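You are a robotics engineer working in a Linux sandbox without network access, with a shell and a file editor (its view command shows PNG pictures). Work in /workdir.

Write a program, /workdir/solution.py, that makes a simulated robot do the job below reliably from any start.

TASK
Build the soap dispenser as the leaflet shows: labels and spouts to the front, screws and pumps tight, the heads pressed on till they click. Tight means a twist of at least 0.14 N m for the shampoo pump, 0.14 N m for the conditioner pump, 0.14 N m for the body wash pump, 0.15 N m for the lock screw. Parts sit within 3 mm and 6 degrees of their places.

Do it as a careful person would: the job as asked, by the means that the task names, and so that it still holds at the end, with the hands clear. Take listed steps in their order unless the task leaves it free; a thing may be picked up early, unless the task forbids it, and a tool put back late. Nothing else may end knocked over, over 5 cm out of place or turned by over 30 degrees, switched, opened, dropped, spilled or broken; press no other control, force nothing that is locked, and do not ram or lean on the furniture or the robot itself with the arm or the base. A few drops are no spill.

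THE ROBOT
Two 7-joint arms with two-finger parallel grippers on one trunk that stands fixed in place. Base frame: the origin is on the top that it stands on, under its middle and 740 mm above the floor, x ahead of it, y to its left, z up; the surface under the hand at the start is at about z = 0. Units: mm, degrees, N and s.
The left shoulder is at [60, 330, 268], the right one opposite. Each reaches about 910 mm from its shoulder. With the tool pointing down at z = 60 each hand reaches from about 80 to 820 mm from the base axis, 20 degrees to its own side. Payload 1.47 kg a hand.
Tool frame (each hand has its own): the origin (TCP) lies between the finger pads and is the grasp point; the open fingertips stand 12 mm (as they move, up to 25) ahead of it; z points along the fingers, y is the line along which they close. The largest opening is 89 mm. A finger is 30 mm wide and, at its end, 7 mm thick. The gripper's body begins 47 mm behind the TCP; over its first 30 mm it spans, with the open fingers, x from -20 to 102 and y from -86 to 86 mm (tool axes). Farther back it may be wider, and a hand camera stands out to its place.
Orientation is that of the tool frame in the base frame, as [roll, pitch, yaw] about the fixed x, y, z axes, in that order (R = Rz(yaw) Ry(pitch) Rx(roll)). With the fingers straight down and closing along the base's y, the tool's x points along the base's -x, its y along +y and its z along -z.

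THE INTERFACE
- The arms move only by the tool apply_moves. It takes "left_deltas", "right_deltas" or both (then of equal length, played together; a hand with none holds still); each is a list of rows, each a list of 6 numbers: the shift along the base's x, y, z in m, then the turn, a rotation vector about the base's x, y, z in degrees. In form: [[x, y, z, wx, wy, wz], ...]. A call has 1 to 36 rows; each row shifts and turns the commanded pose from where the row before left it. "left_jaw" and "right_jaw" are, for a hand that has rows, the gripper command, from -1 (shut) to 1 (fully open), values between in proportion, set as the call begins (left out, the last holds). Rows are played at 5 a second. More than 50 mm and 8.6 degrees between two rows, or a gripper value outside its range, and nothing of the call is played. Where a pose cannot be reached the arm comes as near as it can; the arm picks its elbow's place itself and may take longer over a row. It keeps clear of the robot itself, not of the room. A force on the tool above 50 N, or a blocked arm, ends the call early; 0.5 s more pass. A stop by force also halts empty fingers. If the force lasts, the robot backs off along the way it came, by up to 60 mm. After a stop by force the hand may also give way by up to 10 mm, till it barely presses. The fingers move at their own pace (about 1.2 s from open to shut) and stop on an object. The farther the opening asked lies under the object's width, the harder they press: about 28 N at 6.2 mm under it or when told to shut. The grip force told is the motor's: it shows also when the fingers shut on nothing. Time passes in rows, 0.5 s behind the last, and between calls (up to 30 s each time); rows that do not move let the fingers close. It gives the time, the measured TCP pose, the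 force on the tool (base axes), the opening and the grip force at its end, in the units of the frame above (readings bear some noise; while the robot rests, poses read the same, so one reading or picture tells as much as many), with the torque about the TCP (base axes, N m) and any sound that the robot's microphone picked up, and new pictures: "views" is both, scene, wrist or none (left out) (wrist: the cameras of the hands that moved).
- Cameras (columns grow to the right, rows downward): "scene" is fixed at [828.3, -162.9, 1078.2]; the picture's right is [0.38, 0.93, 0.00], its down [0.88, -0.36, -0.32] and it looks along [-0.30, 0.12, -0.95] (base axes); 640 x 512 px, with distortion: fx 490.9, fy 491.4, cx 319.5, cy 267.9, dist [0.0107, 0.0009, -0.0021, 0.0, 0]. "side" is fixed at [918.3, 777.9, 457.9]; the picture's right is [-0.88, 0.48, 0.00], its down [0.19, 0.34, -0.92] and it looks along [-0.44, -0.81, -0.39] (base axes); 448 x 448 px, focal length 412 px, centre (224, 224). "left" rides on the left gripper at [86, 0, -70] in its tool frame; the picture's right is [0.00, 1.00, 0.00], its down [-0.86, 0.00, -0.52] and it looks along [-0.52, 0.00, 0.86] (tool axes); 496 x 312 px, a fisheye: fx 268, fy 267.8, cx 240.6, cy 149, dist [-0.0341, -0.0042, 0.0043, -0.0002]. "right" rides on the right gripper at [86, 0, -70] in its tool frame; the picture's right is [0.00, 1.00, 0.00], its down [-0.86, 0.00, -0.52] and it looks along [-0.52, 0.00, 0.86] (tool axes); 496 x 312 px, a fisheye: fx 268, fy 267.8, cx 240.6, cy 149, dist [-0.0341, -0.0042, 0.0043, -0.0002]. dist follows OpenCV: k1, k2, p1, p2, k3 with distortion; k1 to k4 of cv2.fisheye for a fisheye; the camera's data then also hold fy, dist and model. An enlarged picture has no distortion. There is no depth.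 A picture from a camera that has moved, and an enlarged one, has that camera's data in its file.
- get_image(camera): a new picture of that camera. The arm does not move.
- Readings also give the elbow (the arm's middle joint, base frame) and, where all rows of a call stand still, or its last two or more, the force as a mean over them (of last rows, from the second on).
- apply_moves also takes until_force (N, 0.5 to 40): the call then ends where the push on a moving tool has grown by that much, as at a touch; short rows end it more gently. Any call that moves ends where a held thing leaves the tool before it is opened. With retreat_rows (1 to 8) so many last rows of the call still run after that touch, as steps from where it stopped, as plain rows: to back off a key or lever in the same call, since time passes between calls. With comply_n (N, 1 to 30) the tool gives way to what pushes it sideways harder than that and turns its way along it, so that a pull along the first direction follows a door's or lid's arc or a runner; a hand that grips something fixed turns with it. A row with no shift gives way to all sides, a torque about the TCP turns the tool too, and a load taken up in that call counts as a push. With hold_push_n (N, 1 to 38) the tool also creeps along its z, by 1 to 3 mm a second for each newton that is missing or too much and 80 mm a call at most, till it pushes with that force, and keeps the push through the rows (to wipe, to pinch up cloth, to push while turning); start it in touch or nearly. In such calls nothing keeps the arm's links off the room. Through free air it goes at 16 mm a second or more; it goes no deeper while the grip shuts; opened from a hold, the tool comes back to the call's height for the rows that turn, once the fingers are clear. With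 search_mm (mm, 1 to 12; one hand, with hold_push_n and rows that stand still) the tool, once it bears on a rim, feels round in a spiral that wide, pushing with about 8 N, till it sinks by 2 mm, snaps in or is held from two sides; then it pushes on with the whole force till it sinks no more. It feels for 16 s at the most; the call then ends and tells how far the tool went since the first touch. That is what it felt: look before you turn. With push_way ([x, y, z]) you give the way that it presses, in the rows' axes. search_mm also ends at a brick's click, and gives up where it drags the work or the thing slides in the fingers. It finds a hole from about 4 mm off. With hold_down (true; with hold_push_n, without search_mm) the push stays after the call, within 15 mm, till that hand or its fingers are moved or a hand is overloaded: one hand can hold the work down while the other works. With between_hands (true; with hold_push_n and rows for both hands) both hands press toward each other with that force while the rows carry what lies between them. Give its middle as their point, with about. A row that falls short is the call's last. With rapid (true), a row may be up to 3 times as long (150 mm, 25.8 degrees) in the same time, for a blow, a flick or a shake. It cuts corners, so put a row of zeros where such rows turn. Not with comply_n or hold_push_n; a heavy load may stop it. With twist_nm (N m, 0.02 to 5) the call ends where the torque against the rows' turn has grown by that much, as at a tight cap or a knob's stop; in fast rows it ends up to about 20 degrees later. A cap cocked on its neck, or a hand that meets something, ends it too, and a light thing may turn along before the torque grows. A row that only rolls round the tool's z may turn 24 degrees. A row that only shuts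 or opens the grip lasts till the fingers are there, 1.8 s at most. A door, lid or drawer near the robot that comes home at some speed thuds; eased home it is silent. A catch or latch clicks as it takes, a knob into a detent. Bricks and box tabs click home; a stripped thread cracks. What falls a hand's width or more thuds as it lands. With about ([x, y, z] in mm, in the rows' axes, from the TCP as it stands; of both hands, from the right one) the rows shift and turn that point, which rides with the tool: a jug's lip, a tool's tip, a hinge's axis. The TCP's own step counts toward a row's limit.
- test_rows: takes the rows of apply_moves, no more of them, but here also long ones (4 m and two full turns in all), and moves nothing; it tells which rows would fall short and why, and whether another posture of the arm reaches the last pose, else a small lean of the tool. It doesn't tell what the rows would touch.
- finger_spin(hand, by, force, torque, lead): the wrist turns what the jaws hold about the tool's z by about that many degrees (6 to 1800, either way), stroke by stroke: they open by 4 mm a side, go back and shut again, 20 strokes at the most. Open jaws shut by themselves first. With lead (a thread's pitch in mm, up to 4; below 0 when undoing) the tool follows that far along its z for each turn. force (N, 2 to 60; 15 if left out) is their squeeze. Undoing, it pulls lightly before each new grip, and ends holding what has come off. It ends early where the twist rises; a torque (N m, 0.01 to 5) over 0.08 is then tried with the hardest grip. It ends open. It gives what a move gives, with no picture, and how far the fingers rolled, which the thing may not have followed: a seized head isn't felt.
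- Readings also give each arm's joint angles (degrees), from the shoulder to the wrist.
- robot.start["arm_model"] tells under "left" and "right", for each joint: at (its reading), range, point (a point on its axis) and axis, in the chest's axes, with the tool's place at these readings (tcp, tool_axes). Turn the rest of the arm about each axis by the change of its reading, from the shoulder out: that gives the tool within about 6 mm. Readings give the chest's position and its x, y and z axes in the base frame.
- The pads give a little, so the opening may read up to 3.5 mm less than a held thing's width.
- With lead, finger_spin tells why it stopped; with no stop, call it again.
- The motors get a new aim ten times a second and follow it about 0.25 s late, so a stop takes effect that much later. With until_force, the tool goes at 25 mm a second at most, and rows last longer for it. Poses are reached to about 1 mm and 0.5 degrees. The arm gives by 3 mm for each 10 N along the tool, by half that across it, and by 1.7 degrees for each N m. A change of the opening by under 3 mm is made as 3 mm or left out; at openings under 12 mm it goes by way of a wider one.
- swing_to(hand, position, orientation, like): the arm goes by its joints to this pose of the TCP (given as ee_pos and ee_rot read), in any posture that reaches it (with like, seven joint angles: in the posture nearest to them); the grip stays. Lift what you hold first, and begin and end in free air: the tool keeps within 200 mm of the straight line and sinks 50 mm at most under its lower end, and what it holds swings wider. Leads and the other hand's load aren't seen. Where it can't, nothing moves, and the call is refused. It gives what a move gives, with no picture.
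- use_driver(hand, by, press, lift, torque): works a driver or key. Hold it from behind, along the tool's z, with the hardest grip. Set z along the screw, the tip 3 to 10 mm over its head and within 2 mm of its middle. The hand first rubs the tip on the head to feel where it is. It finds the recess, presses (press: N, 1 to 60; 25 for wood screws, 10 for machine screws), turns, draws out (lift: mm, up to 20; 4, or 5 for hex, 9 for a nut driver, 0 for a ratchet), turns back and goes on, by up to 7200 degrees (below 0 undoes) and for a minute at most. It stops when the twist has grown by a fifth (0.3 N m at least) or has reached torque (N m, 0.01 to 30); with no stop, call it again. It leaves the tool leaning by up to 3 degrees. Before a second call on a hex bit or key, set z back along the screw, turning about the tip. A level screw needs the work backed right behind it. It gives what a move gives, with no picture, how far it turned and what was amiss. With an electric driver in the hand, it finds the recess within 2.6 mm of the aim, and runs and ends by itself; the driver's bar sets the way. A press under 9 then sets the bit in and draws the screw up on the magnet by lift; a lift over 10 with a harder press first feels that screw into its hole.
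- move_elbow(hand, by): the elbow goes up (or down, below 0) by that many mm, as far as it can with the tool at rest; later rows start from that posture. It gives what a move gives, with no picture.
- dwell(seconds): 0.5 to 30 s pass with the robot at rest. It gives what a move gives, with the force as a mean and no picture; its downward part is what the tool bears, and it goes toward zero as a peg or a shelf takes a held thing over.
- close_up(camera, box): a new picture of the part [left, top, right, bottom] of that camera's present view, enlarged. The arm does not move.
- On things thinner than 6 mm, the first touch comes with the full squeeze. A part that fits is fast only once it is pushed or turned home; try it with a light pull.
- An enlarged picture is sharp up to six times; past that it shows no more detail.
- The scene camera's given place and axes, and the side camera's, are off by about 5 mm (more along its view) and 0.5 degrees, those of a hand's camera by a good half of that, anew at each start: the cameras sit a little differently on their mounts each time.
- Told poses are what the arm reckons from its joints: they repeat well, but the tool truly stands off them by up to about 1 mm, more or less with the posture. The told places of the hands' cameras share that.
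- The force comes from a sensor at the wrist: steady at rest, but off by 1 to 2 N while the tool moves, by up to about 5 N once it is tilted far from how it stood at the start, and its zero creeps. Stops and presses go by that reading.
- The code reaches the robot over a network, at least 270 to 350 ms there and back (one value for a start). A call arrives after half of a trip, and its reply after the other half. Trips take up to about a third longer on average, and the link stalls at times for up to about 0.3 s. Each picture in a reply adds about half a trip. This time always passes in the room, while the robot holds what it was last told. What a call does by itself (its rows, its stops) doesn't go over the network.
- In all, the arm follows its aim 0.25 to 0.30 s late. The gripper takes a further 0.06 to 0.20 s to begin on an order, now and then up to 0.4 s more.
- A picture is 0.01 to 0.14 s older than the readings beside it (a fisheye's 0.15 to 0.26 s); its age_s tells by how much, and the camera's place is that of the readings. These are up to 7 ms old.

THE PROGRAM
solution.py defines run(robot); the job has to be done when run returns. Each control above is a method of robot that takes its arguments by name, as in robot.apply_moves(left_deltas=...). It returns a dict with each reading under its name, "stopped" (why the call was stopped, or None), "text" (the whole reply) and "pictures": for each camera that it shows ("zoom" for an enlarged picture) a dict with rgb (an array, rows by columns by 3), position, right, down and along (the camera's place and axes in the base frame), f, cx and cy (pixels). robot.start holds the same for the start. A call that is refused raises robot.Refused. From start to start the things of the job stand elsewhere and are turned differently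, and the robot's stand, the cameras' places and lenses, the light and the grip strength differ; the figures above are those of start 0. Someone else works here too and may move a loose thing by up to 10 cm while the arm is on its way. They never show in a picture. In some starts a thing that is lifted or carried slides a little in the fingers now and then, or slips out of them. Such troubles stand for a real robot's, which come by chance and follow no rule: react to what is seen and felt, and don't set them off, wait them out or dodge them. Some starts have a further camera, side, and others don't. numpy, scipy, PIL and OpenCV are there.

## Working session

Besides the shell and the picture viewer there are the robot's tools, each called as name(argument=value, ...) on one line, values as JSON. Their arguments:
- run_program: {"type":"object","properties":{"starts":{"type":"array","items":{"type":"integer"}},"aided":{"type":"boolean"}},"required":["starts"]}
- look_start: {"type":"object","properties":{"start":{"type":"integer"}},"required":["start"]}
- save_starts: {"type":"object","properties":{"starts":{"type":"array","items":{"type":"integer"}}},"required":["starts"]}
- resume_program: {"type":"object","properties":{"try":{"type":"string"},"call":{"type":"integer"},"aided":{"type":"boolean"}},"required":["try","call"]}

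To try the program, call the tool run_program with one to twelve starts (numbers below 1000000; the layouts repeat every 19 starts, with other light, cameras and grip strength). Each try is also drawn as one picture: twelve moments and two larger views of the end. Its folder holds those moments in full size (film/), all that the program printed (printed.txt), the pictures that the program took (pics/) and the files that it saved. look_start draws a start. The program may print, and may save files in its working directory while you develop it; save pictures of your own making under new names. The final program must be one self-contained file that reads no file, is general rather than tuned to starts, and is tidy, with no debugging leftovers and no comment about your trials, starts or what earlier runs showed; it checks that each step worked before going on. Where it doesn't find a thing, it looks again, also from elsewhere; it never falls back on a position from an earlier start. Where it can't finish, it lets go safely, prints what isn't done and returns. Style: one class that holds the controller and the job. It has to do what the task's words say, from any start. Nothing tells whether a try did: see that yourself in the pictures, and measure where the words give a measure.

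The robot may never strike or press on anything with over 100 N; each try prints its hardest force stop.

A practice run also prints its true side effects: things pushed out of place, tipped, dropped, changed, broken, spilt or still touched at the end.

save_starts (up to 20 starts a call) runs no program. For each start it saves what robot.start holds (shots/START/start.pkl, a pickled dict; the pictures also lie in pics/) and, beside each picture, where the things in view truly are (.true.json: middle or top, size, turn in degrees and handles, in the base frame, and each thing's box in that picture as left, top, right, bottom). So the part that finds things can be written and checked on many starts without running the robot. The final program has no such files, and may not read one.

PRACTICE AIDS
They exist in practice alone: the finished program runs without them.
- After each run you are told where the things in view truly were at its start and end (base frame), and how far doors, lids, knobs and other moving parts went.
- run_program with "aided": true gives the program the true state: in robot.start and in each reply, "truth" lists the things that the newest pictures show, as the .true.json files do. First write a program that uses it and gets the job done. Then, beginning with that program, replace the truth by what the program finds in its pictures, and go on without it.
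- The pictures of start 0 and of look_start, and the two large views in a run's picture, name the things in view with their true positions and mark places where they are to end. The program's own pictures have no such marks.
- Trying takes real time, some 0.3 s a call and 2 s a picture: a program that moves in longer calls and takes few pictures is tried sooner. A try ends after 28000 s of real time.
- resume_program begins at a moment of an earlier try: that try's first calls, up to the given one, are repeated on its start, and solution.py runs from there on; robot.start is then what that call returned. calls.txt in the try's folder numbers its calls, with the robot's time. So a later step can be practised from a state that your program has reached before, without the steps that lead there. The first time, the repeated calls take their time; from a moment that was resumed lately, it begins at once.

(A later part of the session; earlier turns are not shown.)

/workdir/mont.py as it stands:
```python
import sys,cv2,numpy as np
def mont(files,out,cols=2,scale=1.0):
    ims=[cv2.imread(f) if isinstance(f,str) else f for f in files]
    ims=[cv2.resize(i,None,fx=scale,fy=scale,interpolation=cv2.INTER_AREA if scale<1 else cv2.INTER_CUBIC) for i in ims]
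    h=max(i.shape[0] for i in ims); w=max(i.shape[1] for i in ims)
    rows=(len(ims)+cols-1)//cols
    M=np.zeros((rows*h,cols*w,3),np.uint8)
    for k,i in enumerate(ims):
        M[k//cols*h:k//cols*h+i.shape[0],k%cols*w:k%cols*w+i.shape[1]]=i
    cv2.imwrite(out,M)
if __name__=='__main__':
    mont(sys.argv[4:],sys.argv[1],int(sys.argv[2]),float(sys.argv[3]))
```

run_program(starts=[209,211,215,216,217,218,219,223,224,225,226,227], aided=false)

```text
start 209: the program ran to its end; ended at 1806 s after 636 calls; force stops 0; side effects: none; picture: runs/023_start209/film.png
truly, at the start (base frame, mm): dispenser stand middle [496.0, 10.0, 58.0], turned 102.0 degrees; shampoo flask middle [408.0, -251.0, 67.0], turned 83.0 degrees; body wash flask middle [397.0, -335.0, 67.0], turned 83.0 degrees; conditioner flask middle [386.0, -419.0, 67.0], turned 83.0 degrees; drip grid middle [553.0, 265.0, 16.0], turned 93.0 degrees; bottle yoke middle [491.0, -347.0, 17.0], turned 83.0 degrees; drip pan middle [566.0, -357.0, 11.0], turned 83.0 degrees; shampoo pump middle [392.0, 298.0, 81.0], turned 93.0 degrees; body wash pump middle [395.0, 242.0, 81.0], turned 93.0 degrees; conditioner pump middle [390.0, 354.0, 81.0], turned 93.0 degrees; shampoo pump head middle [474.0, 366.0, 13.0], turned -175.0 degrees; conditioner pump head middle [488.0, 217.0, 13.0], turned 93.0 degrees; lock screw middle [603.0, 349.0, 16.0], turned 93.0 degrees; body wash pump head middle [486.0, 277.0, 13.0], turned 93.0 degrees; soap dispenser leaflet middle [203.0, 31.0, 133.0], turned 92.0 degrees; pump tray middle [497.0, 302.0, 58.0], turned 93.0 degrees
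truly, at the end (base frame, mm): dispenser stand middle [497.0, 10.0, 58.0], turned 102.0 degrees; shampoo flask middle [491.0, -54.0, 73.0], turned 102.0 degrees; body wash flask middle [464.0, 67.0, 73.0], turned 102.0 degrees; conditioner flask middle [477.0, 6.0, 73.0], turned 103.0 degrees; drip grid middle [530.0, 16.0, 26.0], turned 102.0 degrees; bottle yoke middle [477.0, 7.0, 118.0], turned 102.0 degrees; drip pan middle [529.0, 16.0, 17.0], turned 102.0 degrees; shampoo pump middle [491.0, -54.0, 88.0], turned 110.0 degrees; body wash pump middle [464.0, 67.0, 88.0], turned 51.0 degrees; conditioner pump middle [477.0, 6.0, 88.0], turned 54.0 degrees; shampoo pump head middle [508.0, -51.0, 157.0], turned 102.0 degrees; conditioner pump head middle [494.0, 10.0, 157.0], turned 103.0 degrees; lock screw middle [455.0, 107.0, 115.0], turned -10.0 degrees; body wash pump head middle [481.0, 71.0, 157.0], turned 102.0 degrees; lock screw middle [499.0, -96.0, 115.0], turned 54.0 degrees; guest towel middle [256.0, 535.0, 24.0], its own corners [[373.0, 495.0, 7.0], [357.0, 599.0, 7.0], [149.0, 599.0, 25.0], [131.0, 475.0, 49.0]], 26% lying open
The dispenser is built.

start 211: the program ran to its end; ended at 2059 s after 676 calls; force stops 0; side effects: none; picture: runs/023_start211/film.png
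truly, at the start (base frame, mm): dispenser stand middle [488.0, -3.0, 58.0], turned 22.0 degrees; shampoo flask middle [399.0, -240.0, 67.0], turned 92.0 degrees; body wash flask middle [403.0, -325.0, 67.0], turned 92.0 degrees; conditioner flask middle [407.0, -410.0, 67.0], turned 92.0 degrees; drip grid middle [537.0, 270.0, 16.0], turned 91.0 degrees; bottle yoke middle [498.0, -321.0, 17.0], turned 92.0 degrees; drip pan middle [573.0, -318.0, 11.0], turned 92.0 degrees; shampoo pump middle [378.0, 306.0, 81.0], turned 91.0 degrees; body wash pump middle [379.0, 250.0, 81.0], turned 91.0 degrees; conditioner pump middle [376.0, 362.0, 81.0], turned 91.0 degrees; shampoo pump head middle [469.0, 343.0, 13.0], turned 91.0 degrees; conditioner pump head middle [472.0, 223.0, 13.0], turned 91.0 degrees; lock screw middle [590.0, 353.0, 16.0], turned 91.0 degrees; body wash pump head middle [471.0, 283.0, 13.0], turned 91.0 degrees; lock screw middle [607.0, 307.0, 8.0], turned -35.0 degrees; soap dispenser leaflet middle [206.0, -5.0, 133.0], turned 84.0 degrees
truly, at the end (base frame, mm): dispenser stand middle [488.0, -3.0, 58.0], turned 22.0 degrees; shampoo flask middle [423.0, -8.0, 73.0], turned 22.0 degrees; body wash flask middle [538.0, 38.0, 73.0], turned 22.0 degrees; conditioner flask middle [480.0, 15.0, 73.0], turned 22.0 degrees; drip grid middle [502.0, -34.0, 26.0], turned -159.0 degrees; bottle yoke middle [481.0, 15.0, 118.0], turned -158.0 degrees; drip pan middle [501.0, -34.0, 17.0], turned -158.0 degrees; shampoo pump middle [423.0, -8.0, 88.0], turned 55.0 degrees; body wash pump middle [538.0, 38.0, 88.0], turned 53.0 degrees; conditioner pump middle [480.0, 15.0, 88.0], turned 54.0 degrees; shampoo pump head middle [429.0, -24.0,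 157.0], turned 22.0 degrees; conditioner pump head middle [487.0, -2.0, 157.0], turned 21.0 degrees; lock screw middle [577.0, 54.0, 115.0], turned -86.0 degrees; body wash pump head middle [545.0, 22.0, 157.0], turned 22.0 degrees; lock screw middle [384.0, -23.0, 115.0], turned -28.0 degrees; guest towel middle [256.0, 535.0, 24.0], its own corners [[373.0, 495.0, 7.0], [357.0, 599.0, 7.0], [149.0, 599.0, 25.0], [131.0, 475.0, 49.0]], 26% lying open
the second screw: the fingers did not close on the second screw
The dispenser is built.

start 215: the program ran to its end; ended at 1701 s after 596 calls; force stops 0; side effects: none; picture: runs/023_start215/film.png
truly, at the start (base frame, mm): dispenser stand middle [537.0, -1.0, 58.0], turned 110.0 degrees; shampoo flask middle [449.0, -242.0, 67.0], turned 85.0 degrees; body wash flask middle [442.0, -327.0, 67.0], turned 85.0 degrees; conditioner flask middle [435.0, -412.0, 67.0], turned 85.0 degrees; drip grid middle [581.0, 256.0, 16.0], turned 87.0 degrees; bottle yoke middle [537.0, -335.0, 17.0], turned 85.0 degrees; drip pan middle [611.0, -341.0, 11.0], turned 85.0 degrees; shampoo pump middle [425.0, 305.0, 81.0], turned 87.0 degrees; body wash pump middle [422.0, 249.0, 81.0], turned 87.0 degrees; conditioner pump middle [428.0, 361.0, 81.0], turned 87.0 degrees; shampoo pump head middle [519.0, 335.0, 13.0], turned 87.0 degrees; conditioner pump head middle [512.0, 215.0, 13.0], turned 87.0 degrees; lock screw middle [640.0, 335.0, 16.0], turned 87.0 degrees; body wash pump head middle [505.0, 273.0, 13.0], turned -123.0 degrees; lock screw middle [653.0, 295.0, 16.0], turned 61.0 degrees; soap dispenser leaflet middle [256.0, -18.0, 133.0], turned 90.0 degrees
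truly, at the end (base frame, mm): dispenser stand middle [538.0, 0.0, 58.0], turned 110.0 degrees; shampoo flask middle [541.0, -66.0, 73.0], turned 111.0 degrees; body wash flask middle [498.0, 51.0, 73.0], turned 111.0 degrees; conditioner flask middle [519.0, -8.0, 73.0], turned 111.0 degrees; drip grid middle [569.0, 10.0, 26.0], turned 110.0 degrees; bottle yoke middle [520.0, -8.0, 118.0], turned 110.0 degrees; drip pan middle [569.0, 11.0, 17.0], turned 110.0 degrees; shampoo pump middle [541.0, -66.0, 88.0], turned 47.0 degrees; body wash pump middle [498.0, 51.0, 88.0], turned 48.0 degrees; conditioner pump middle [519.0, -8.0, 88.0], turned 46.0 degrees; shampoo pump head middle [557.0, -60.0, 157.0], turned 111.0 degrees; conditioner pump head middle [536.0, -1.0, 157.0], turned 111.0 degrees; lock screw middle [483.0, 90.0, 115.0], turned 70.0 degrees; body wash pump head middle [514.0, 56.0, 157.0], turned 109.0 degrees; lock screw middle [555.0, -105.0, 115.0], turned 31.0 degrees; guest towel middle [306.0, 535.0, 24.0], its own corners [[423.0, 495.0, 7.0], [407.0, 599.0, 7.0], [199.0, 599.0, 25.0], [181.0, 475.0, 49.0]], 26% lying open
The dispenser is built.

start 216: the program ran to its end; ended at 1803 s after 619 calls; force stops 0; side effects: none; picture: runs/023_start216/film.png
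truly, at the start (base frame, mm): dispenser stand middle [503.0, -38.0, 58.0], turned -155.0 degrees; shampoo flask middle [394.0, -235.0, 67.0], turned 95.0 degrees; body wash flask middle [401.0, -320.0, 67.0], turned 95.0 degrees; conditioner flask middle [408.0, -405.0, 67.0], turned 95.0 degrees; drip grid middle [548.0, 261.0, 16.0], turned 86.0 degrees; bottle yoke middle [496.0, -312.0, 17.0], turned 95.0 degrees; drip pan middle [570.0, -306.0, 11.0], turned 95.0 degrees; shampoo pump middle [392.0, 312.0, 81.0], turned 86.0 degrees; body wash pump middle [388.0, 256.0, 81.0], turned 86.0 degrees; conditioner pump middle [396.0, 368.0, 81.0], turned 86.0 degrees; shampoo pump head middle [486.0, 340.0, 13.0], turned 86.0 degrees; conditioner pump head middle [478.0, 221.0, 13.0], turned 86.0 degrees; lock screw middle [607.0, 339.0, 16.0], turned 86.0 degrees; body wash pump head middle [490.0, 284.0, 13.0], turned 139.0 degrees; lock screw middle [604.0, 295.0, 16.0], turned 86.0 degrees; bottle tray middle [481.0, -314.0, 7.0], turned 95.0 degrees
truly, at the end (base frame, mm): dispenser stand middle [503.0, -37.0, 58.0], turned -155.0 degrees; shampoo flask middle [568.0, -29.0, 73.0], turned -155.0 degrees; body wash flask middle [454.0, -81.0, 73.0], turned -155.0 degrees; conditioner flask middle [511.0, -55.0, 73.0], turned -155.0 degrees; drip grid middle [490.0, -5.0, 26.0], turned -155.0 degrees; bottle yoke middle [511.0, -55.0, 118.0], turned -155.0 degrees; drip pan middle [489.0, -5.0, 17.0], turned -155.0 degrees; shampoo pump middle [568.0, -29.0, 88.0], turned 52.0 degrees; body wash pump middle [454.0, -81.0, 88.0], turned 48.0 degrees; conditioner pump middle [511.0, -55.0, 88.0], turned 51.0 degrees; shampoo pump head middle [560.0,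 -13.0, 157.0], turned -154.0 degrees; conditioner pump head middle [503.0, -39.0, 157.0], turned -155.0 degrees; lock screw middle [605.0, -12.0, 115.0], turned -92.0 degrees; body wash pump head middle [447.0, -66.0, 157.0], turned -154.0 degrees; lock screw middle [416.0, -98.0, 115.0], turned 35.0 degrees; guest towel middle [256.0, 535.0, 24.0], its own corners [[373.0, 495.0, 7.0], [357.0, 599.0, 7.0], [149.0, 599.0, 25.0], [131.0, 475.0, 49.0]], 26% lying open
The dispenser is built.

start 217: the program ran to its end; ended at 1919 s after 656 calls; force stops 0; side effects: none; picture: runs/023_start217/film.png
truly, at the start (base frame, mm): dispenser stand middle [484.0, 55.0, 58.0], turned 145.0 degrees; shampoo flask middle [383.0, -190.0, 67.0], turned 89.0 degrees; body wash flask middle [381.0, -275.0, 67.0], turned 89.0 degrees; conditioner flask middle [379.0, -360.0, 67.0], turned 89.0 degrees; drip grid middle [541.0, 313.0, 16.0], turned 90.0 degrees; bottle yoke middle [476.0, -277.0, 17.0], turned 89.0 degrees; drip pan middle [551.0, -279.0, 11.0], turned 89.0 degrees; shampoo pump middle [382.0, 354.0, 81.0], turned 90.0 degrees; body wash pump middle [382.0, 298.0, 81.0], turned 90.0 degrees; conditioner pump middle [382.0, 410.0, 81.0], turned 90.0 degrees; shampoo pump head middle [475.0, 388.0, 13.0], turned 90.0 degrees; conditioner pump head middle [474.0, 268.0, 13.0], turned 90.0 degrees; lock screw middle [595.0, 395.0, 16.0], turned 90.0 degrees; body wash pump head middle [474.0, 328.0, 13.0], turned 90.0 degrees; lock screw middle [578.0, 351.0, 8.0], turned 45.0 degrees; soap dispenser leaflet middle [210.0, 50.0, 133.0], turned 90.0 degrees
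truly, at the end (base frame, mm): dispenser stand middle [484.0, 55.0, 58.0], turned 145.0 degrees; shampoo flask middle [522.0, 3.0, 73.0], turned 145.0 degrees; body wash flask middle [422.0, 75.0, 73.0], turned 145.0 degrees; conditioner flask middle [473.0, 38.0, 73.0], turned 145.0 degrees; drip grid middle [505.0, 81.0, 26.0], turned 145.0 degrees; bottle yoke middle [472.0, 38.0, 118.0], turned -35.0 degrees; drip pan middle [504.0, 82.0, 17.0], turned -35.0 degrees; shampoo pump middle [522.0, 3.0, 88.0], turned 55.0 degrees; body wash pump middle [422.0, 75.0, 88.0], turned 56.0 degrees; conditioner pump middle [473.0, 38.0, 88.0], turned 54.0 degrees; shampoo pump head middle [533.0, 17.0, 157.0], turned 145.0 degrees; conditioner pump head middle [482.0, 53.0, 157.0], turned 145.0 degrees; lock screw middle [557.0, -22.0, 115.0], turned -60.0 degrees; body wash pump head middle [432.0, 89.0, 157.0], turned 144.0 degrees; lock screw middle [388.0, 99.0, 115.0], turned -65.0 degrees; guest towel middle [256.0, 585.0, 24.0], its own corners [[373.0, 545.0, 7.0], [357.0, 649.0, 7.0], [149.0, 649.0, 25.0], [131.0, 525.0, 49.0]], 26% lying open
The dispenser is built.

start 218: the program ran to its end; ended at 1791 s after 618 calls; force stops 0; side effects: none; picture: runs/023_start218/film.png
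truly, at the start (base frame, mm): dispenser stand middle [561.0, 32.0, 58.0], turned 153.0 degrees; shampoo flask middle [453.0, -185.0, 67.0], turned 92.0 degrees; body wash flask middle [456.0, -269.0, 67.0], turned 92.0 degrees; conditioner flask middle [459.0, -354.0, 67.0], turned 92.0 degrees; drip grid middle [598.0, 315.0, 16.0], turned 93.0 degrees; bottle yoke middle [551.0, -266.0, 17.0], turned 92.0 degrees; drip pan middle [626.0, -264.0, 11.0], turned 92.0 degrees; shampoo pump middle [437.0, 347.0, 81.0], turned 93.0 degrees; body wash pump middle [439.0, 291.0, 81.0], turned 93.0 degrees; conditioner pump middle [434.0, 403.0, 81.0], turned 93.0 degrees; shampoo pump head middle [528.0, 387.0, 13.0], turned 93.0 degrees; conditioner pump head middle [533.0, 267.0, 13.0], turned 93.0 degrees; lock screw middle [648.0, 399.0, 16.0], turned 93.0 degrees; body wash pump head middle [531.0, 320.0, 13.0], turned 151.0 degrees; lock screw middle [650.0, 355.0, 16.0], turned 93.0 degrees; soap dispenser leaflet middle [263.0, 83.0, 133.0], turned 86.0 degrees
truly, at the end (base frame, mm): dispenser stand middle [561.0, 32.0, 58.0], turned 153.0 degrees; shampoo flask middle [607.0, -13.0, 73.0], turned 153.0 degrees; body wash flask middle [497.0, 43.0, 73.0], turned 154.0 degrees; conditioner flask middle [552.0, 14.0, 73.0], turned 154.0 degrees; drip grid middle [578.0, 62.0, 26.0], turned 153.0 degrees; bottle yoke middle [552.0, 15.0, 118.0], turned -27.0 degrees; drip pan middle [577.0, 63.0, 17.0], turned -27.0 degrees; shampoo pump middle [607.0, -13.0, 88.0], turned 67.0 degrees; body wash pump middle [497.0, 43.0, 88.0], turned 67.0 degrees; conditioner pump middle [552.0, 14.0, 88.0], turned 68.0 degrees; shampoo pump head middle [615.0, 2.0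, 157.0], turned 153.0 degrees; conditioner pump head middle [559.0, 30.0, 157.0], turned 153.0 degrees; lock screw middle [459.0, 62.0, 115.0], turned -47.0 degrees; body wash pump head middle [505.0, 58.0, 157.0], turned 153.0 degrees; lock screw middle [644.0, -33.0, 115.0], turned 19.0 degrees; guest towel middle [306.0, 585.0, 24.0], its own corners [[423.0, 545.0, 7.0], [407.0, 649.0, 7.0], [199.0, 649.0, 25.0], [181.0, 525.0, 49.0]], 26% lying open
The dispenser is built.

start 219: the program ran to its end; ended at 1855 s after 644 calls; force stops 0; side effects: none; picture: runs/023_start219/film.png
truly, at the start (base frame, mm): dispenser stand middle [557.0, -82.0, 58.0], turned -82.0 degrees; shampoo flask middle [449.0, -331.0, 67.0], turned 93.0 degrees; body wash flask middle [452.0, -416.0, 67.0], turned 93.0 degrees; conditioner flask middle [456.0, -501.0, 67.0], turned 93.0 degrees; drip grid middle [578.0, 171.0, 16.0], turned 91.0 degrees; bottle yoke middle [547.0, -411.0, 17.0], turned 93.0 degrees; drip pan middle [622.0, -408.0, 11.0], turned 93.0 degrees; shampoo pump middle [419.0, 209.0, 81.0], turned 91.0 degrees; body wash pump middle [419.0, 153.0, 81.0], turned 91.0 degrees; conditioner pump middle [418.0, 265.0, 81.0], turned 91.0 degrees; shampoo pump head middle [511.0, 245.0, 13.0], turned 91.0 degrees; conditioner pump head middle [512.0, 125.0, 13.0], turned 91.0 degrees; lock screw middle [645.0, 251.0, 16.0], turned -171.0 degrees; body wash pump head middle [511.0, 185.0, 13.0], turned 91.0 degrees; lock screw middle [632.0, 209.0, 16.0], turned 91.0 degrees; soap dispenser leaflet middle [255.0, -68.0, 133.0], turned 91.0 degrees
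truly, at the end (base frame, mm): dispenser stand middle [556.0, -82.0, 58.0], turned -83.0 degrees; shampoo flask middle [568.0, -18.0, 73.0], turned -82.0 degrees; body wash flask middle [584.0, -140.0, 73.0], turned -83.0 degrees; conditioner flask middle [576.0, -79.0, 73.0], turned -82.0 degrees; drip grid middle [522.0, -87.0, 26.0], turned 97.0 degrees; bottle yoke middle [577.0, -79.0, 118.0], turned -83.0 degrees; drip pan middle [523.0, -87.0, 17.0], turned -83.0 degrees; shampoo pump middle [568.0, -18.0, 88.0], turned 68.0 degrees; body wash pump middle [584.0, -140.0, 88.0], turned 40.0 degrees; conditioner pump middle [576.0, -79.0, 88.0], turned 38.0 degrees; shampoo pump head middle [551.0, -20.0, 157.0], turned -82.0 degrees; conditioner pump head middle [559.0, -81.0, 157.0], turned -82.0 degrees; lock screw middle [590.0, -182.0, 115.0], turned 16.0 degrees; body wash pump head middle [567.0, -143.0, 157.0], turned -81.0 degrees; lock screw middle [563.0, 24.0, 115.0], turned 77.0 degrees; guest towel middle [306.0, 435.0, 24.0], its own corners [[423.0, 395.0, 7.0], [407.0, 499.0, 7.0], [199.0, 499.0, 25.0], [181.0, 375.0, 49.0]], 26% lying open
The dispenser is built.

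start 223: the program ran to its end; ended at 2079 s after 669 calls; force stops 0; side effects: none; picture: runs/023_start223/film.png
truly, at the start (base frame, mm): dispenser stand middle [423.0, -34.0, 58.0], turned 29.0 degrees; shampoo flask middle [354.0, -274.0, 67.0], turned 87.0 degrees; body wash flask middle [349.0, -358.0, 67.0], turned 87.0 degrees; conditioner flask middle [345.0, -443.0, 67.0], turned 87.0 degrees; drip grid middle [479.0, 225.0, 16.0], turned 90.0 degrees; bottle yoke middle [444.0, -363.0, 17.0], turned 87.0 degrees; drip pan middle [519.0, -367.0, 11.0], turned 87.0 degrees; shampoo pump middle [320.0, 265.0, 81.0], turned 90.0 degrees; body wash pump middle [320.0, 209.0, 81.0], turned 90.0 degrees; conditioner pump middle [320.0, 321.0, 81.0], turned 90.0 degrees; shampoo pump head middle [413.0, 300.0, 13.0], turned 90.0 degrees; conditioner pump head middle [413.0, 180.0, 13.0], turned 90.0 degrees; lock screw middle [516.0, 294.0, 8.0], turned -139.0 degrees; body wash pump head middle [413.0, 240.0, 13.0], turned 90.0 degrees; lock screw middle [533.0, 263.0, 16.0], turned 90.0 degrees; bottle tray middle [429.0, -363.0, 7.0], turned 87.0 degrees
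truly, at the end (base frame, mm): dispenser stand middle [423.0, -33.0, 58.0], turned 29.0 degrees; shampoo flask middle [359.0, -46.0, 73.0], turned 29.0 degrees; body wash flask middle [467.0, 14.0, 73.0], turned 29.0 degrees; conditioner flask middle [414.0, -16.0, 73.0], turned 29.0 degrees; drip grid middle [438.0, -63.0, 26.0], turned -151.0 degrees; bottle yoke middle [414.0, -16.0, 118.0], turned -151.0 degrees; drip pan middle [439.0, -63.0, 17.0], turned -151.0 degrees; shampoo pump middle [359.0, -46.0, 88.0], turned 29.0 degrees; body wash pump middle [467.0, 14.0, 88.0], turned 89.0 degrees; conditioner pump middle [414.0, -16.0, 88.0], turned 58.0 degrees; shampoo pump head middle [368.0, -61.0, 157.0], turned 30.0 degrees; conditioner pump head middle [423.0, -31.0, 157.0], turned 30.0 degrees; lock screw middle [322.0, -66.0, 115.0], turned -36.0 degrees; body wash pump head middle [476.0, -2.0, 157.0], turned 29.0 degrees; lock screw middle [505.0, 34.0, 115.0], turned 66.0 degrees; guest towel middle [206.0, 485.0, 24.0], its own corners [[323.0, 445.0, 7.0], [307.0, 549.0, 7.0], [99.0, 549.0, 25.0], [81.0, 425.0, 49.0]], 26% lying open
the second screw: the second screw is not where it should be
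The dispenser is built.

start 224: the program ran to its end; ended at 2047 s after 712 calls; force stops 0; side effects: none; picture: runs/023_start224/film.png
truly, at the start (base frame, mm): dispenser stand middle [525.0, -105.0, 58.0], turned 145.0 degrees; shampoo flask middle [443.0, -319.0, 67.0], turned 93.0 degrees; body wash flask middle [447.0, -404.0, 67.0], turned 93.0 degrees; conditioner flask middle [452.0, -488.0, 67.0], turned 93.0 degrees; drip grid middle [604.0, 166.0, 16.0], turned 93.0 degrees; bottle yoke middle [542.0, -399.0, 17.0], turned 93.0 degrees; drip pan middle [617.0, -395.0, 11.0], turned 93.0 degrees; shampoo pump middle [443.0, 199.0, 81.0], turned 93.0 degrees; body wash pump middle [446.0, 143.0, 81.0], turned 93.0 degrees; conditioner pump middle [441.0, 255.0, 81.0], turned 93.0 degrees; shampoo pump head middle [534.0, 238.0, 13.0], turned 93.0 degrees; conditioner pump head middle [540.0, 118.0, 13.0], turned 93.0 degrees; lock screw middle [654.0, 251.0, 16.0], turned 93.0 degrees; body wash pump head middle [526.0, 159.0, 13.0], turned -74.0 degrees; lock screw middle [648.0, 185.0, 8.0], turned -67.0 degrees; pump tray middle [548.0, 204.0, 58.0], turned 93.0 degrees
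truly, at the end (base frame, mm): dispenser stand middle [525.0, -104.0, 58.0], turned 145.0 degrees; shampoo flask middle [564.0, -156.0, 73.0], turned 145.0 degrees; body wash flask middle [463.0, -85.0, 73.0], turned 145.0 degrees; conditioner flask middle [514.0, -121.0, 73.0], turned 145.0 degrees; drip grid middle [546.0, -77.0, 26.0], turned 145.0 degrees; bottle yoke middle [514.0, -120.0, 118.0], turned 145.0 degrees; drip pan middle [545.0, -76.0, 17.0], turned 145.0 degrees; shampoo pump middle [564.0, -156.0, 88.0], turned 59.0 degrees; body wash pump middle [463.0, -85.0, 88.0], turned 89.0 degrees; conditioner pump middle [514.0, -121.0, 88.0], turned 58.0 degrees; shampoo pump head middle [574.0, -142.0, 157.0], turned 144.0 degrees; conditioner pump head middle [524.0, -107.0, 157.0], turned 144.0 degrees; lock screw middle [598.0, -181.0, 115.0], turned -53.0 degrees; body wash pump head middle [473.0, -71.0, 157.0], turned 147.0 degrees; lock screw middle [429.0, -60.0, 115.0], turned -85.0 degrees; guest towel middle [306.0, 435.0, 24.0], its own corners [[423.0, 395.0, 7.0], [407.0, 499.0, 7.0], [199.0, 499.0, 25.0], [181.0, 375.0, 49.0]], 26% lying open
The dispenser is built.

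start 225: the program ran to its end; ended at 1737 s after 587 calls; force stops 0; side effects: none; picture: runs/023_start225/film.png
truly, at the start (base frame, mm): dispenser stand middle [536.0, 51.0, 58.0], turned -105.0 degrees; shampoo flask middle [432.0, -193.0, 67.0], turned 93.0 degrees; body wash flask middle [436.0, -278.0, 67.0], turned 93.0 degrees; conditioner flask middle [440.0, -363.0, 67.0], turned 93.0 degrees; drip grid middle [579.0, 325.0, 16.0], turned 90.0 degrees; bottle yoke middle [531.0, -273.0, 17.0], turned 93.0 degrees; drip pan middle [606.0, -270.0, 11.0], turned 93.0 degrees; shampoo pump middle [420.0, 365.0, 81.0], turned 90.0 degrees; body wash pump middle [420.0, 309.0, 81.0], turned 90.0 degrees; conditioner pump middle [420.0, 421.0, 81.0], turned 90.0 degrees; shampoo pump head middle [513.0, 400.0, 13.0], turned 90.0 degrees; conditioner pump head middle [513.0, 280.0, 13.0], turned 90.0 degrees; lock screw middle [633.0, 407.0, 16.0], turned 90.0 degrees; body wash pump head middle [504.0, 340.0, 13.0], turned 165.0 degrees; lock screw middle [633.0, 363.0, 16.0], turned 90.0 degrees; soap dispenser leaflet middle [260.0, 50.0, 133.0], turned 90.0 degrees
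truly, at the end (base frame, mm): dispenser stand middle [535.0, 51.0, 58.0], turned -105.0 degrees; shampoo flask middle [571.0, 105.0, 73.0], turned -105.0 degrees; body wash flask middle [539.0, -14.0, 73.0], turned -105.0 degrees; conditioner flask middle [555.0, 46.0, 73.0], turned -104.0 degrees; drip grid middle [504.0, 59.0, 26.0], turned 75.0 degrees; bottle yoke middle [556.0, 46.0, 118.0], turned 75.0 degrees; drip pan middle [503.0, 59.0, 17.0], turned 75.0 degrees; shampoo pump middle [571.0, 105.0, 88.0], turned 75.0 degrees; body wash pump middle [539.0, -14.0, 88.0], turned 56.0 degrees; conditioner pump middle [555.0, 46.0, 88.0], turned 75.0 degrees; shampoo pump head middle [554.0, 110.0, 157.0], turned -106.0 degrees; conditioner pump head middle [538.0, 50.0, 157.0], turned -104.0 degrees; lock screw middle [582.0, 146.0, 115.0], turned -29.0 degrees; body wash pump head middle [522.0, -10.0, 157.0], turned -106.0 degrees; lock screw middle [528.0, -55.0, 115.0], turned -3.0 degrees; guest towel middle [306.0, 585.0, 24.0], its own corners [[423.0, 545.0, 7.0], [407.0, 649.0, 7.0], [199.0, 649.0, 25.0], [181.0, 525.0, 49.0]], 26% lying open
The dispenser is built.

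start 226: the program ran to its end; ended at 1864 s after 613 calls; force stops 0; side effects: none; picture: runs/023_start226/film.png
truly, at the start (base frame, mm): dispenser stand middle [537.0, 77.0, 58.0], turned -111.0 degrees; shampoo flask middle [450.0, -144.0, 67.0], turned 90.0 degrees; body wash flask middle [450.0, -229.0, 67.0], turned 90.0 degrees; conditioner flask middle [449.0, -314.0, 67.0], turned 90.0 degrees; drip grid middle [582.0, 355.0, 16.0], turned 87.0 degrees; bottle yoke middle [545.0, -229.0, 17.0], turned 90.0 degrees; drip pan middle [620.0, -230.0, 11.0], turned 90.0 degrees; shampoo pump middle [426.0, 404.0, 81.0], turned 87.0 degrees; body wash pump middle [422.0, 348.0, 81.0], turned 87.0 degrees; conditioner pump middle [429.0, 460.0, 81.0], turned 87.0 degrees; shampoo pump head middle [533.0, 428.0, 13.0], turned 143.0 degrees; conditioner pump head middle [513.0, 314.0, 13.0], turned 87.0 degrees; lock screw middle [641.0, 434.0, 16.0], turned 87.0 degrees; body wash pump head middle [517.0, 374.0, 13.0], turned 87.0 degrees; lock screw middle [638.0, 390.0, 16.0], turned 87.0 degrees; soap dispenser leaflet middle [263.0, 39.0, 133.0], turned 92.0 degrees
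truly, at the end (base frame, mm): dispenser stand middle [537.0, 77.0, 58.0], turned -111.0 degrees; shampoo flask middle [578.0, 127.0, 73.0], turned -110.0 degrees; body wash flask middle [533.0, 12.0, 73.0], turned -111.0 degrees; conditioner flask middle [555.0, 69.0, 73.0], turned -111.0 degrees; drip grid middle [505.0, 90.0, 26.0], turned -111.0 degrees; bottle yoke middle [555.0, 70.0, 118.0], turned 69.0 degrees; drip pan middle [505.0, 90.0, 17.0], turned 69.0 degrees; shampoo pump middle [578.0, 127.0, 88.0], turned 66.0 degrees; body wash pump middle [533.0, 12.0, 88.0], turned 66.0 degrees; conditioner pump middle [555.0, 69.0, 88.0], turned 36.0 degrees; shampoo pump head middle [561.0, 133.0, 157.0], turned -111.0 degrees; conditioner pump head middle [544.0, 83.0, 157.0], turned -144.0 degrees; lock screw middle [593.0, 167.0, 115.0], turned -48.0 degrees; body wash pump head middle [517.0, 19.0, 157.0], turned -112.0 degrees; lock screw middle [518.0, -27.0, 115.0], turned -15.0 degrees; guest towel middle [306.0, 635.0, 24.0], its own corners [[423.0, 595.0, 7.0], [407.0, 699.0, 7.0], [199.0, 699.0, 25.0], [181.0, 575.0, 49.0]], 26% lying open
The dispenser is built.

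start 227: the program ran to its end; ended at 1119 s after 248 calls; force stops 0; side effects: none; picture: runs/023_start227/film.png
truly, at the start (base frame, mm): dispenser stand middle [558.0, -124.0, 58.0], turned 32.0 degrees; shampoo flask middle [445.0, -330.0, 67.0], turned 90.0 degrees; body wash flask middle [445.0, -415.0, 67.0], turned 90.0 degrees; conditioner flask middle [445.0, -500.0, 67.0], turned 90.0 degrees; drip grid middle [586.0, 171.0, 16.0], turned 93.0 degrees; bottle yoke middle [540.0, -415.0, 17.0], turned 90.0 degrees; drip pan middle [615.0, -415.0, 11.0], turned 90.0 degrees; shampoo pump middle [425.0, 203.0, 81.0], turned 93.0 degrees; body wash pump middle [428.0, 147.0, 81.0], turned 93.0 degrees; conditioner pump middle [423.0, 259.0, 81.0], turned 93.0 degrees; shampoo pump head middle [516.0, 243.0, 13.0], turned 93.0 degrees; conditioner pump head middle [522.0, 123.0, 13.0], turned 93.0 degrees; lock screw middle [636.0, 256.0, 16.0], turned 93.0 degrees; body wash pump head middle [519.0, 183.0, 13.0], turned 93.0 degrees; lock screw middle [656.0, 214.0, 8.0], turned -143.0 degrees; soap dispenser leaflet middle [254.0, -171.0, 133.0], turned 92.0 degrees
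truly, at the end (base frame, mm): dispenser stand middle [558.0, -124.0, 58.0], turned 32.0 degrees; shampoo flask middle [495.0, -138.0, 73.0], turned 31.0 degrees; body wash flask middle [601.0, -73.0, 73.0], turned 32.0 degrees; conditioner flask middle [548.0, -106.0, 73.0], turned 32.0 degrees; drip grid middle [577.0, -151.0, 26.0], turned 32.0 degrees; bottle yoke middle [516.0, -39.0, 3.0], turned -147.0 degrees; drip pan middle [576.0, -152.0, 17.0], turned -148.0 degrees; shampoo pump middle [425.0, 203.0, 81.0], turned 93.0 degrees; body wash pump middle [428.0, 147.0, 81.0], turned 93.0 degrees; conditioner pump middle [423.0, 259.0, 81.0], turned 93.0 degrees; shampoo pump head middle [516.0, 243.0, 13.0], turned 93.0 degrees; conditioner pump head middle [522.0, 123.0, 13.0], turned 93.0 degrees; lock screw middle [636.0, 256.0, 16.0], turned 93.0 degrees; body wash pump head middle [519.0, 183.0, 13.0], turned 93.0 degrees; lock screw middle [656.0, 214.0, 8.0], turned -143.0 degrees; guest towel middle [306.0, 435.0, 24.0], its own corners [[423.0, 395.0, 7.0], [407.0, 499.0, 7.0], [199.0, 499.0, 25.0], [181.0, 375.0, 49.0]], 26% lying open
the yoke: the yoke slipped out of the fingers
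the yoke: there is no way to grip the yoke
the yoke: there is no way to grip the yoke
the yoke: there is no way to grip the yoke
the yoke: there is no way to grip the yoke
the yoke: there is no way to grip the yoke
the yoke: there is no way to grip the yoke
the yoke: there is no way to grip the yoke
the yoke: there is no way to grip the yoke
Not done: the yoke, the first screw, the second screw, running down the first screw, running down the second screw, tightening the screws, putting back the key, the orange pump, the green pump, the blue pump, the orange head, the green head, the blue head
```

```bash
cd /workdir
ls runs/023_start226 runs/023_start226/pics | head -20; ls runs/023_start226/pics | tail -22; tail -75 runs/023_start226/calls.txt | cut -c1-170
```

```text
runs/023_start226:
calls.txt
film
film.png
pics
printed.txt
solution.py

runs/023_start226/pics:
000_left.json
000_left.png
000_right.json
000_right.png
000_scene.json
000_scene.png
000_side.json
000_side.png
006_zoom.json
006_zoom.png
007_zoom.json
581_zoom.json
581_zoom.png
589_zoom.json
589_zoom.png
597_right.json
597_right.png
600_zoom.json
600_zoom.png
617_zoom.json
617_zoom.png
620_zoom.json
620_zoom.png
627_zoom.json
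627_zoom.png
637_zoom.json
637_zoom.png
644_zoom.json
644_zoom.png
647_zoom.json
647_zoom.png
663_zoom.json
663_zoom.png
539 1661.4 s apply_moves
540 1664.1 s apply_moves
541 1665.8 s apply_moves
542 1667.9 s apply_moves
543 1670.3 s apply_moves
544 1676.3 s apply_moves
545 1677.8 s apply_moves
546 1678.2 s get_image
547 1685.4 s apply_moves
548 1687.1 s apply_moves
549 1687.5 s close_up
550 1690.5 s apply_moves
551 1692.6 s apply_moves
552 1693.7 s apply_moves
553 1695.6 s apply_moves
554 1698.3 s apply_moves
555 1699.8 s apply_moves
556 1701.7 s apply_moves
557 1703.7 s apply_moves
558 1705.5 s apply_moves
559 1707.4 s apply_moves
560 1709.3 s apply_moves
561 1711.2 s apply_moves
562 1713.3 s apply_moves
563 1715.2 s apply_moves
564 1716.9 s apply_moves
565 1717.2 s close_up
566 1752.3 s apply_moves
567 1756.7 s apply_moves
568 1757.1 s close_up
569 1759.2 s apply_moves
570 1761.1 s apply_moves
571 1763.0 s apply_moves
572 1765.2 s apply_moves
573 1766.8 s apply_moves
574 1771.3 s apply_moves
575 1771.6 s close_up
576 1777.5 s apply_moves
577 1779.0 s apply_moves
578 1782.0 s apply_moves
579 1783.8 s apply_moves
580 1785.5 s apply_moves
581 1790.9 s apply_moves
582 1792.2 s move_elbow
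583 1798.8 s apply_moves
584 1799.2 s close_up
585 1801.2 s apply_moves
586 1803.2 s apply_moves
587 1804.9 s apply_moves
588 1806.7 s apply_moves
589 1808.4 s apply_moves
590 1814.6 s apply_moves
591 1814.9 s close_up
592 1822.8 s apply_moves
593 1824.3 s apply_moves
594 1824.6 s close_up
595 1827.8 s apply_moves
596 1830.2 s apply_moves
597 1831.3 s apply_moves
598 1833.2 s apply_moves
599 1835.9 s apply_moves
600 1837.4 s apply_moves
601 1839.3 s apply_moves
602 1841.2 s apply_moves
603 1843.1 s apply_moves
604 1845.0 s apply_moves
605 1846.9 s apply_moves
606 1848.8 s apply_moves
607 1851.1 s apply_moves
608 1853.0 s apply_moves
609 1854.6 s apply_moves
610 1855.0 s close_up
611 1857.4 s dwell
612 1859.3 s apply_moves
613 1864.2 s apply_moves
```

View /workdir/runs/023_start227/film.png

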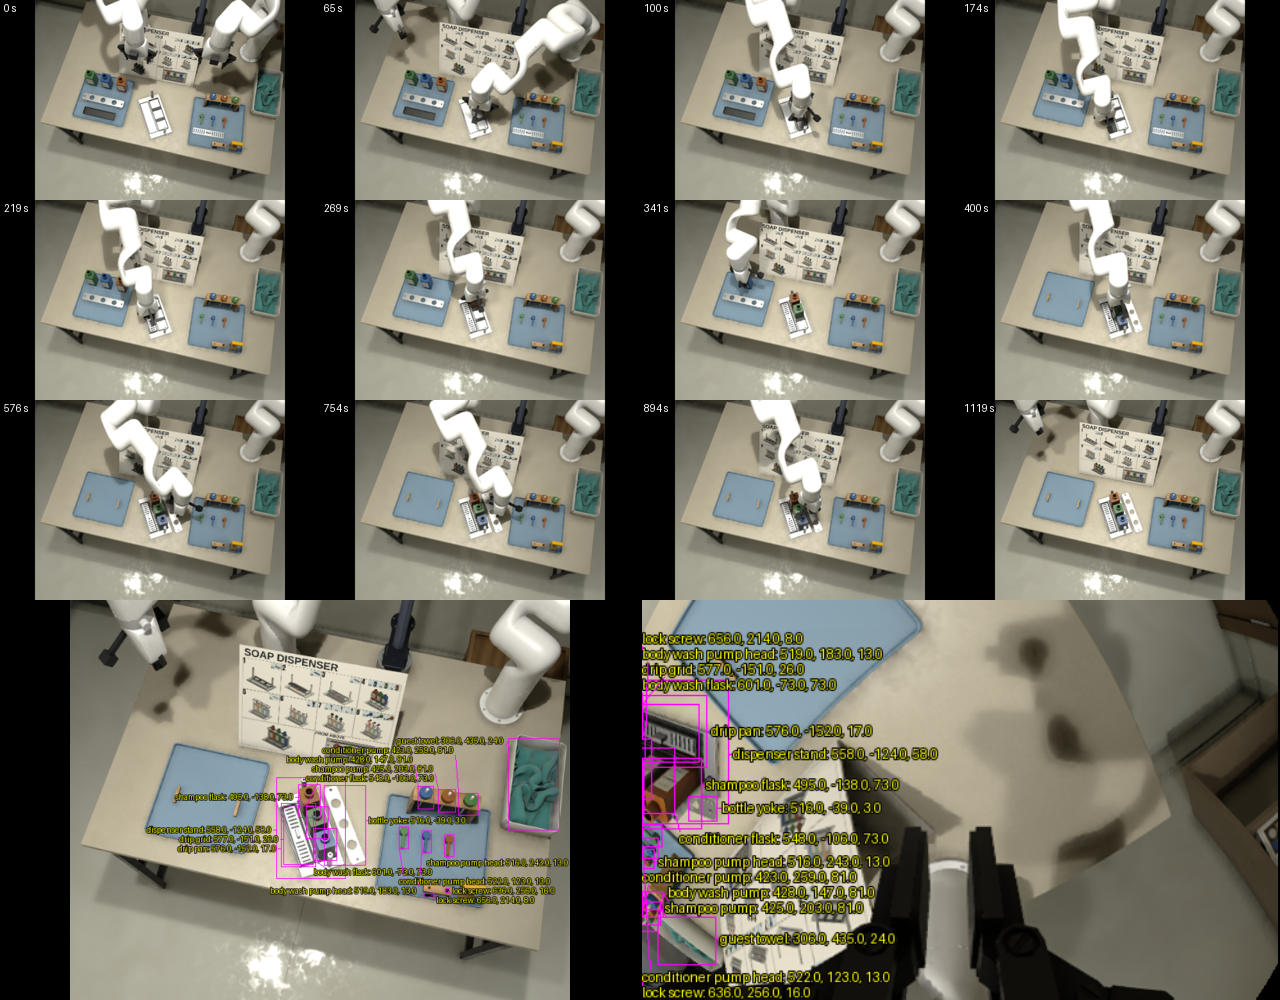

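```bash
cd /workdir && ls runs/023_start226/pics/*.png | tail -16 | tr '\n' ' '; P=runs/023_start226/pics; python3 mont.py /tmp/h226.png 4 0.8 $(ls $P/*.png | tail -16)
```

```text
(no output)
```

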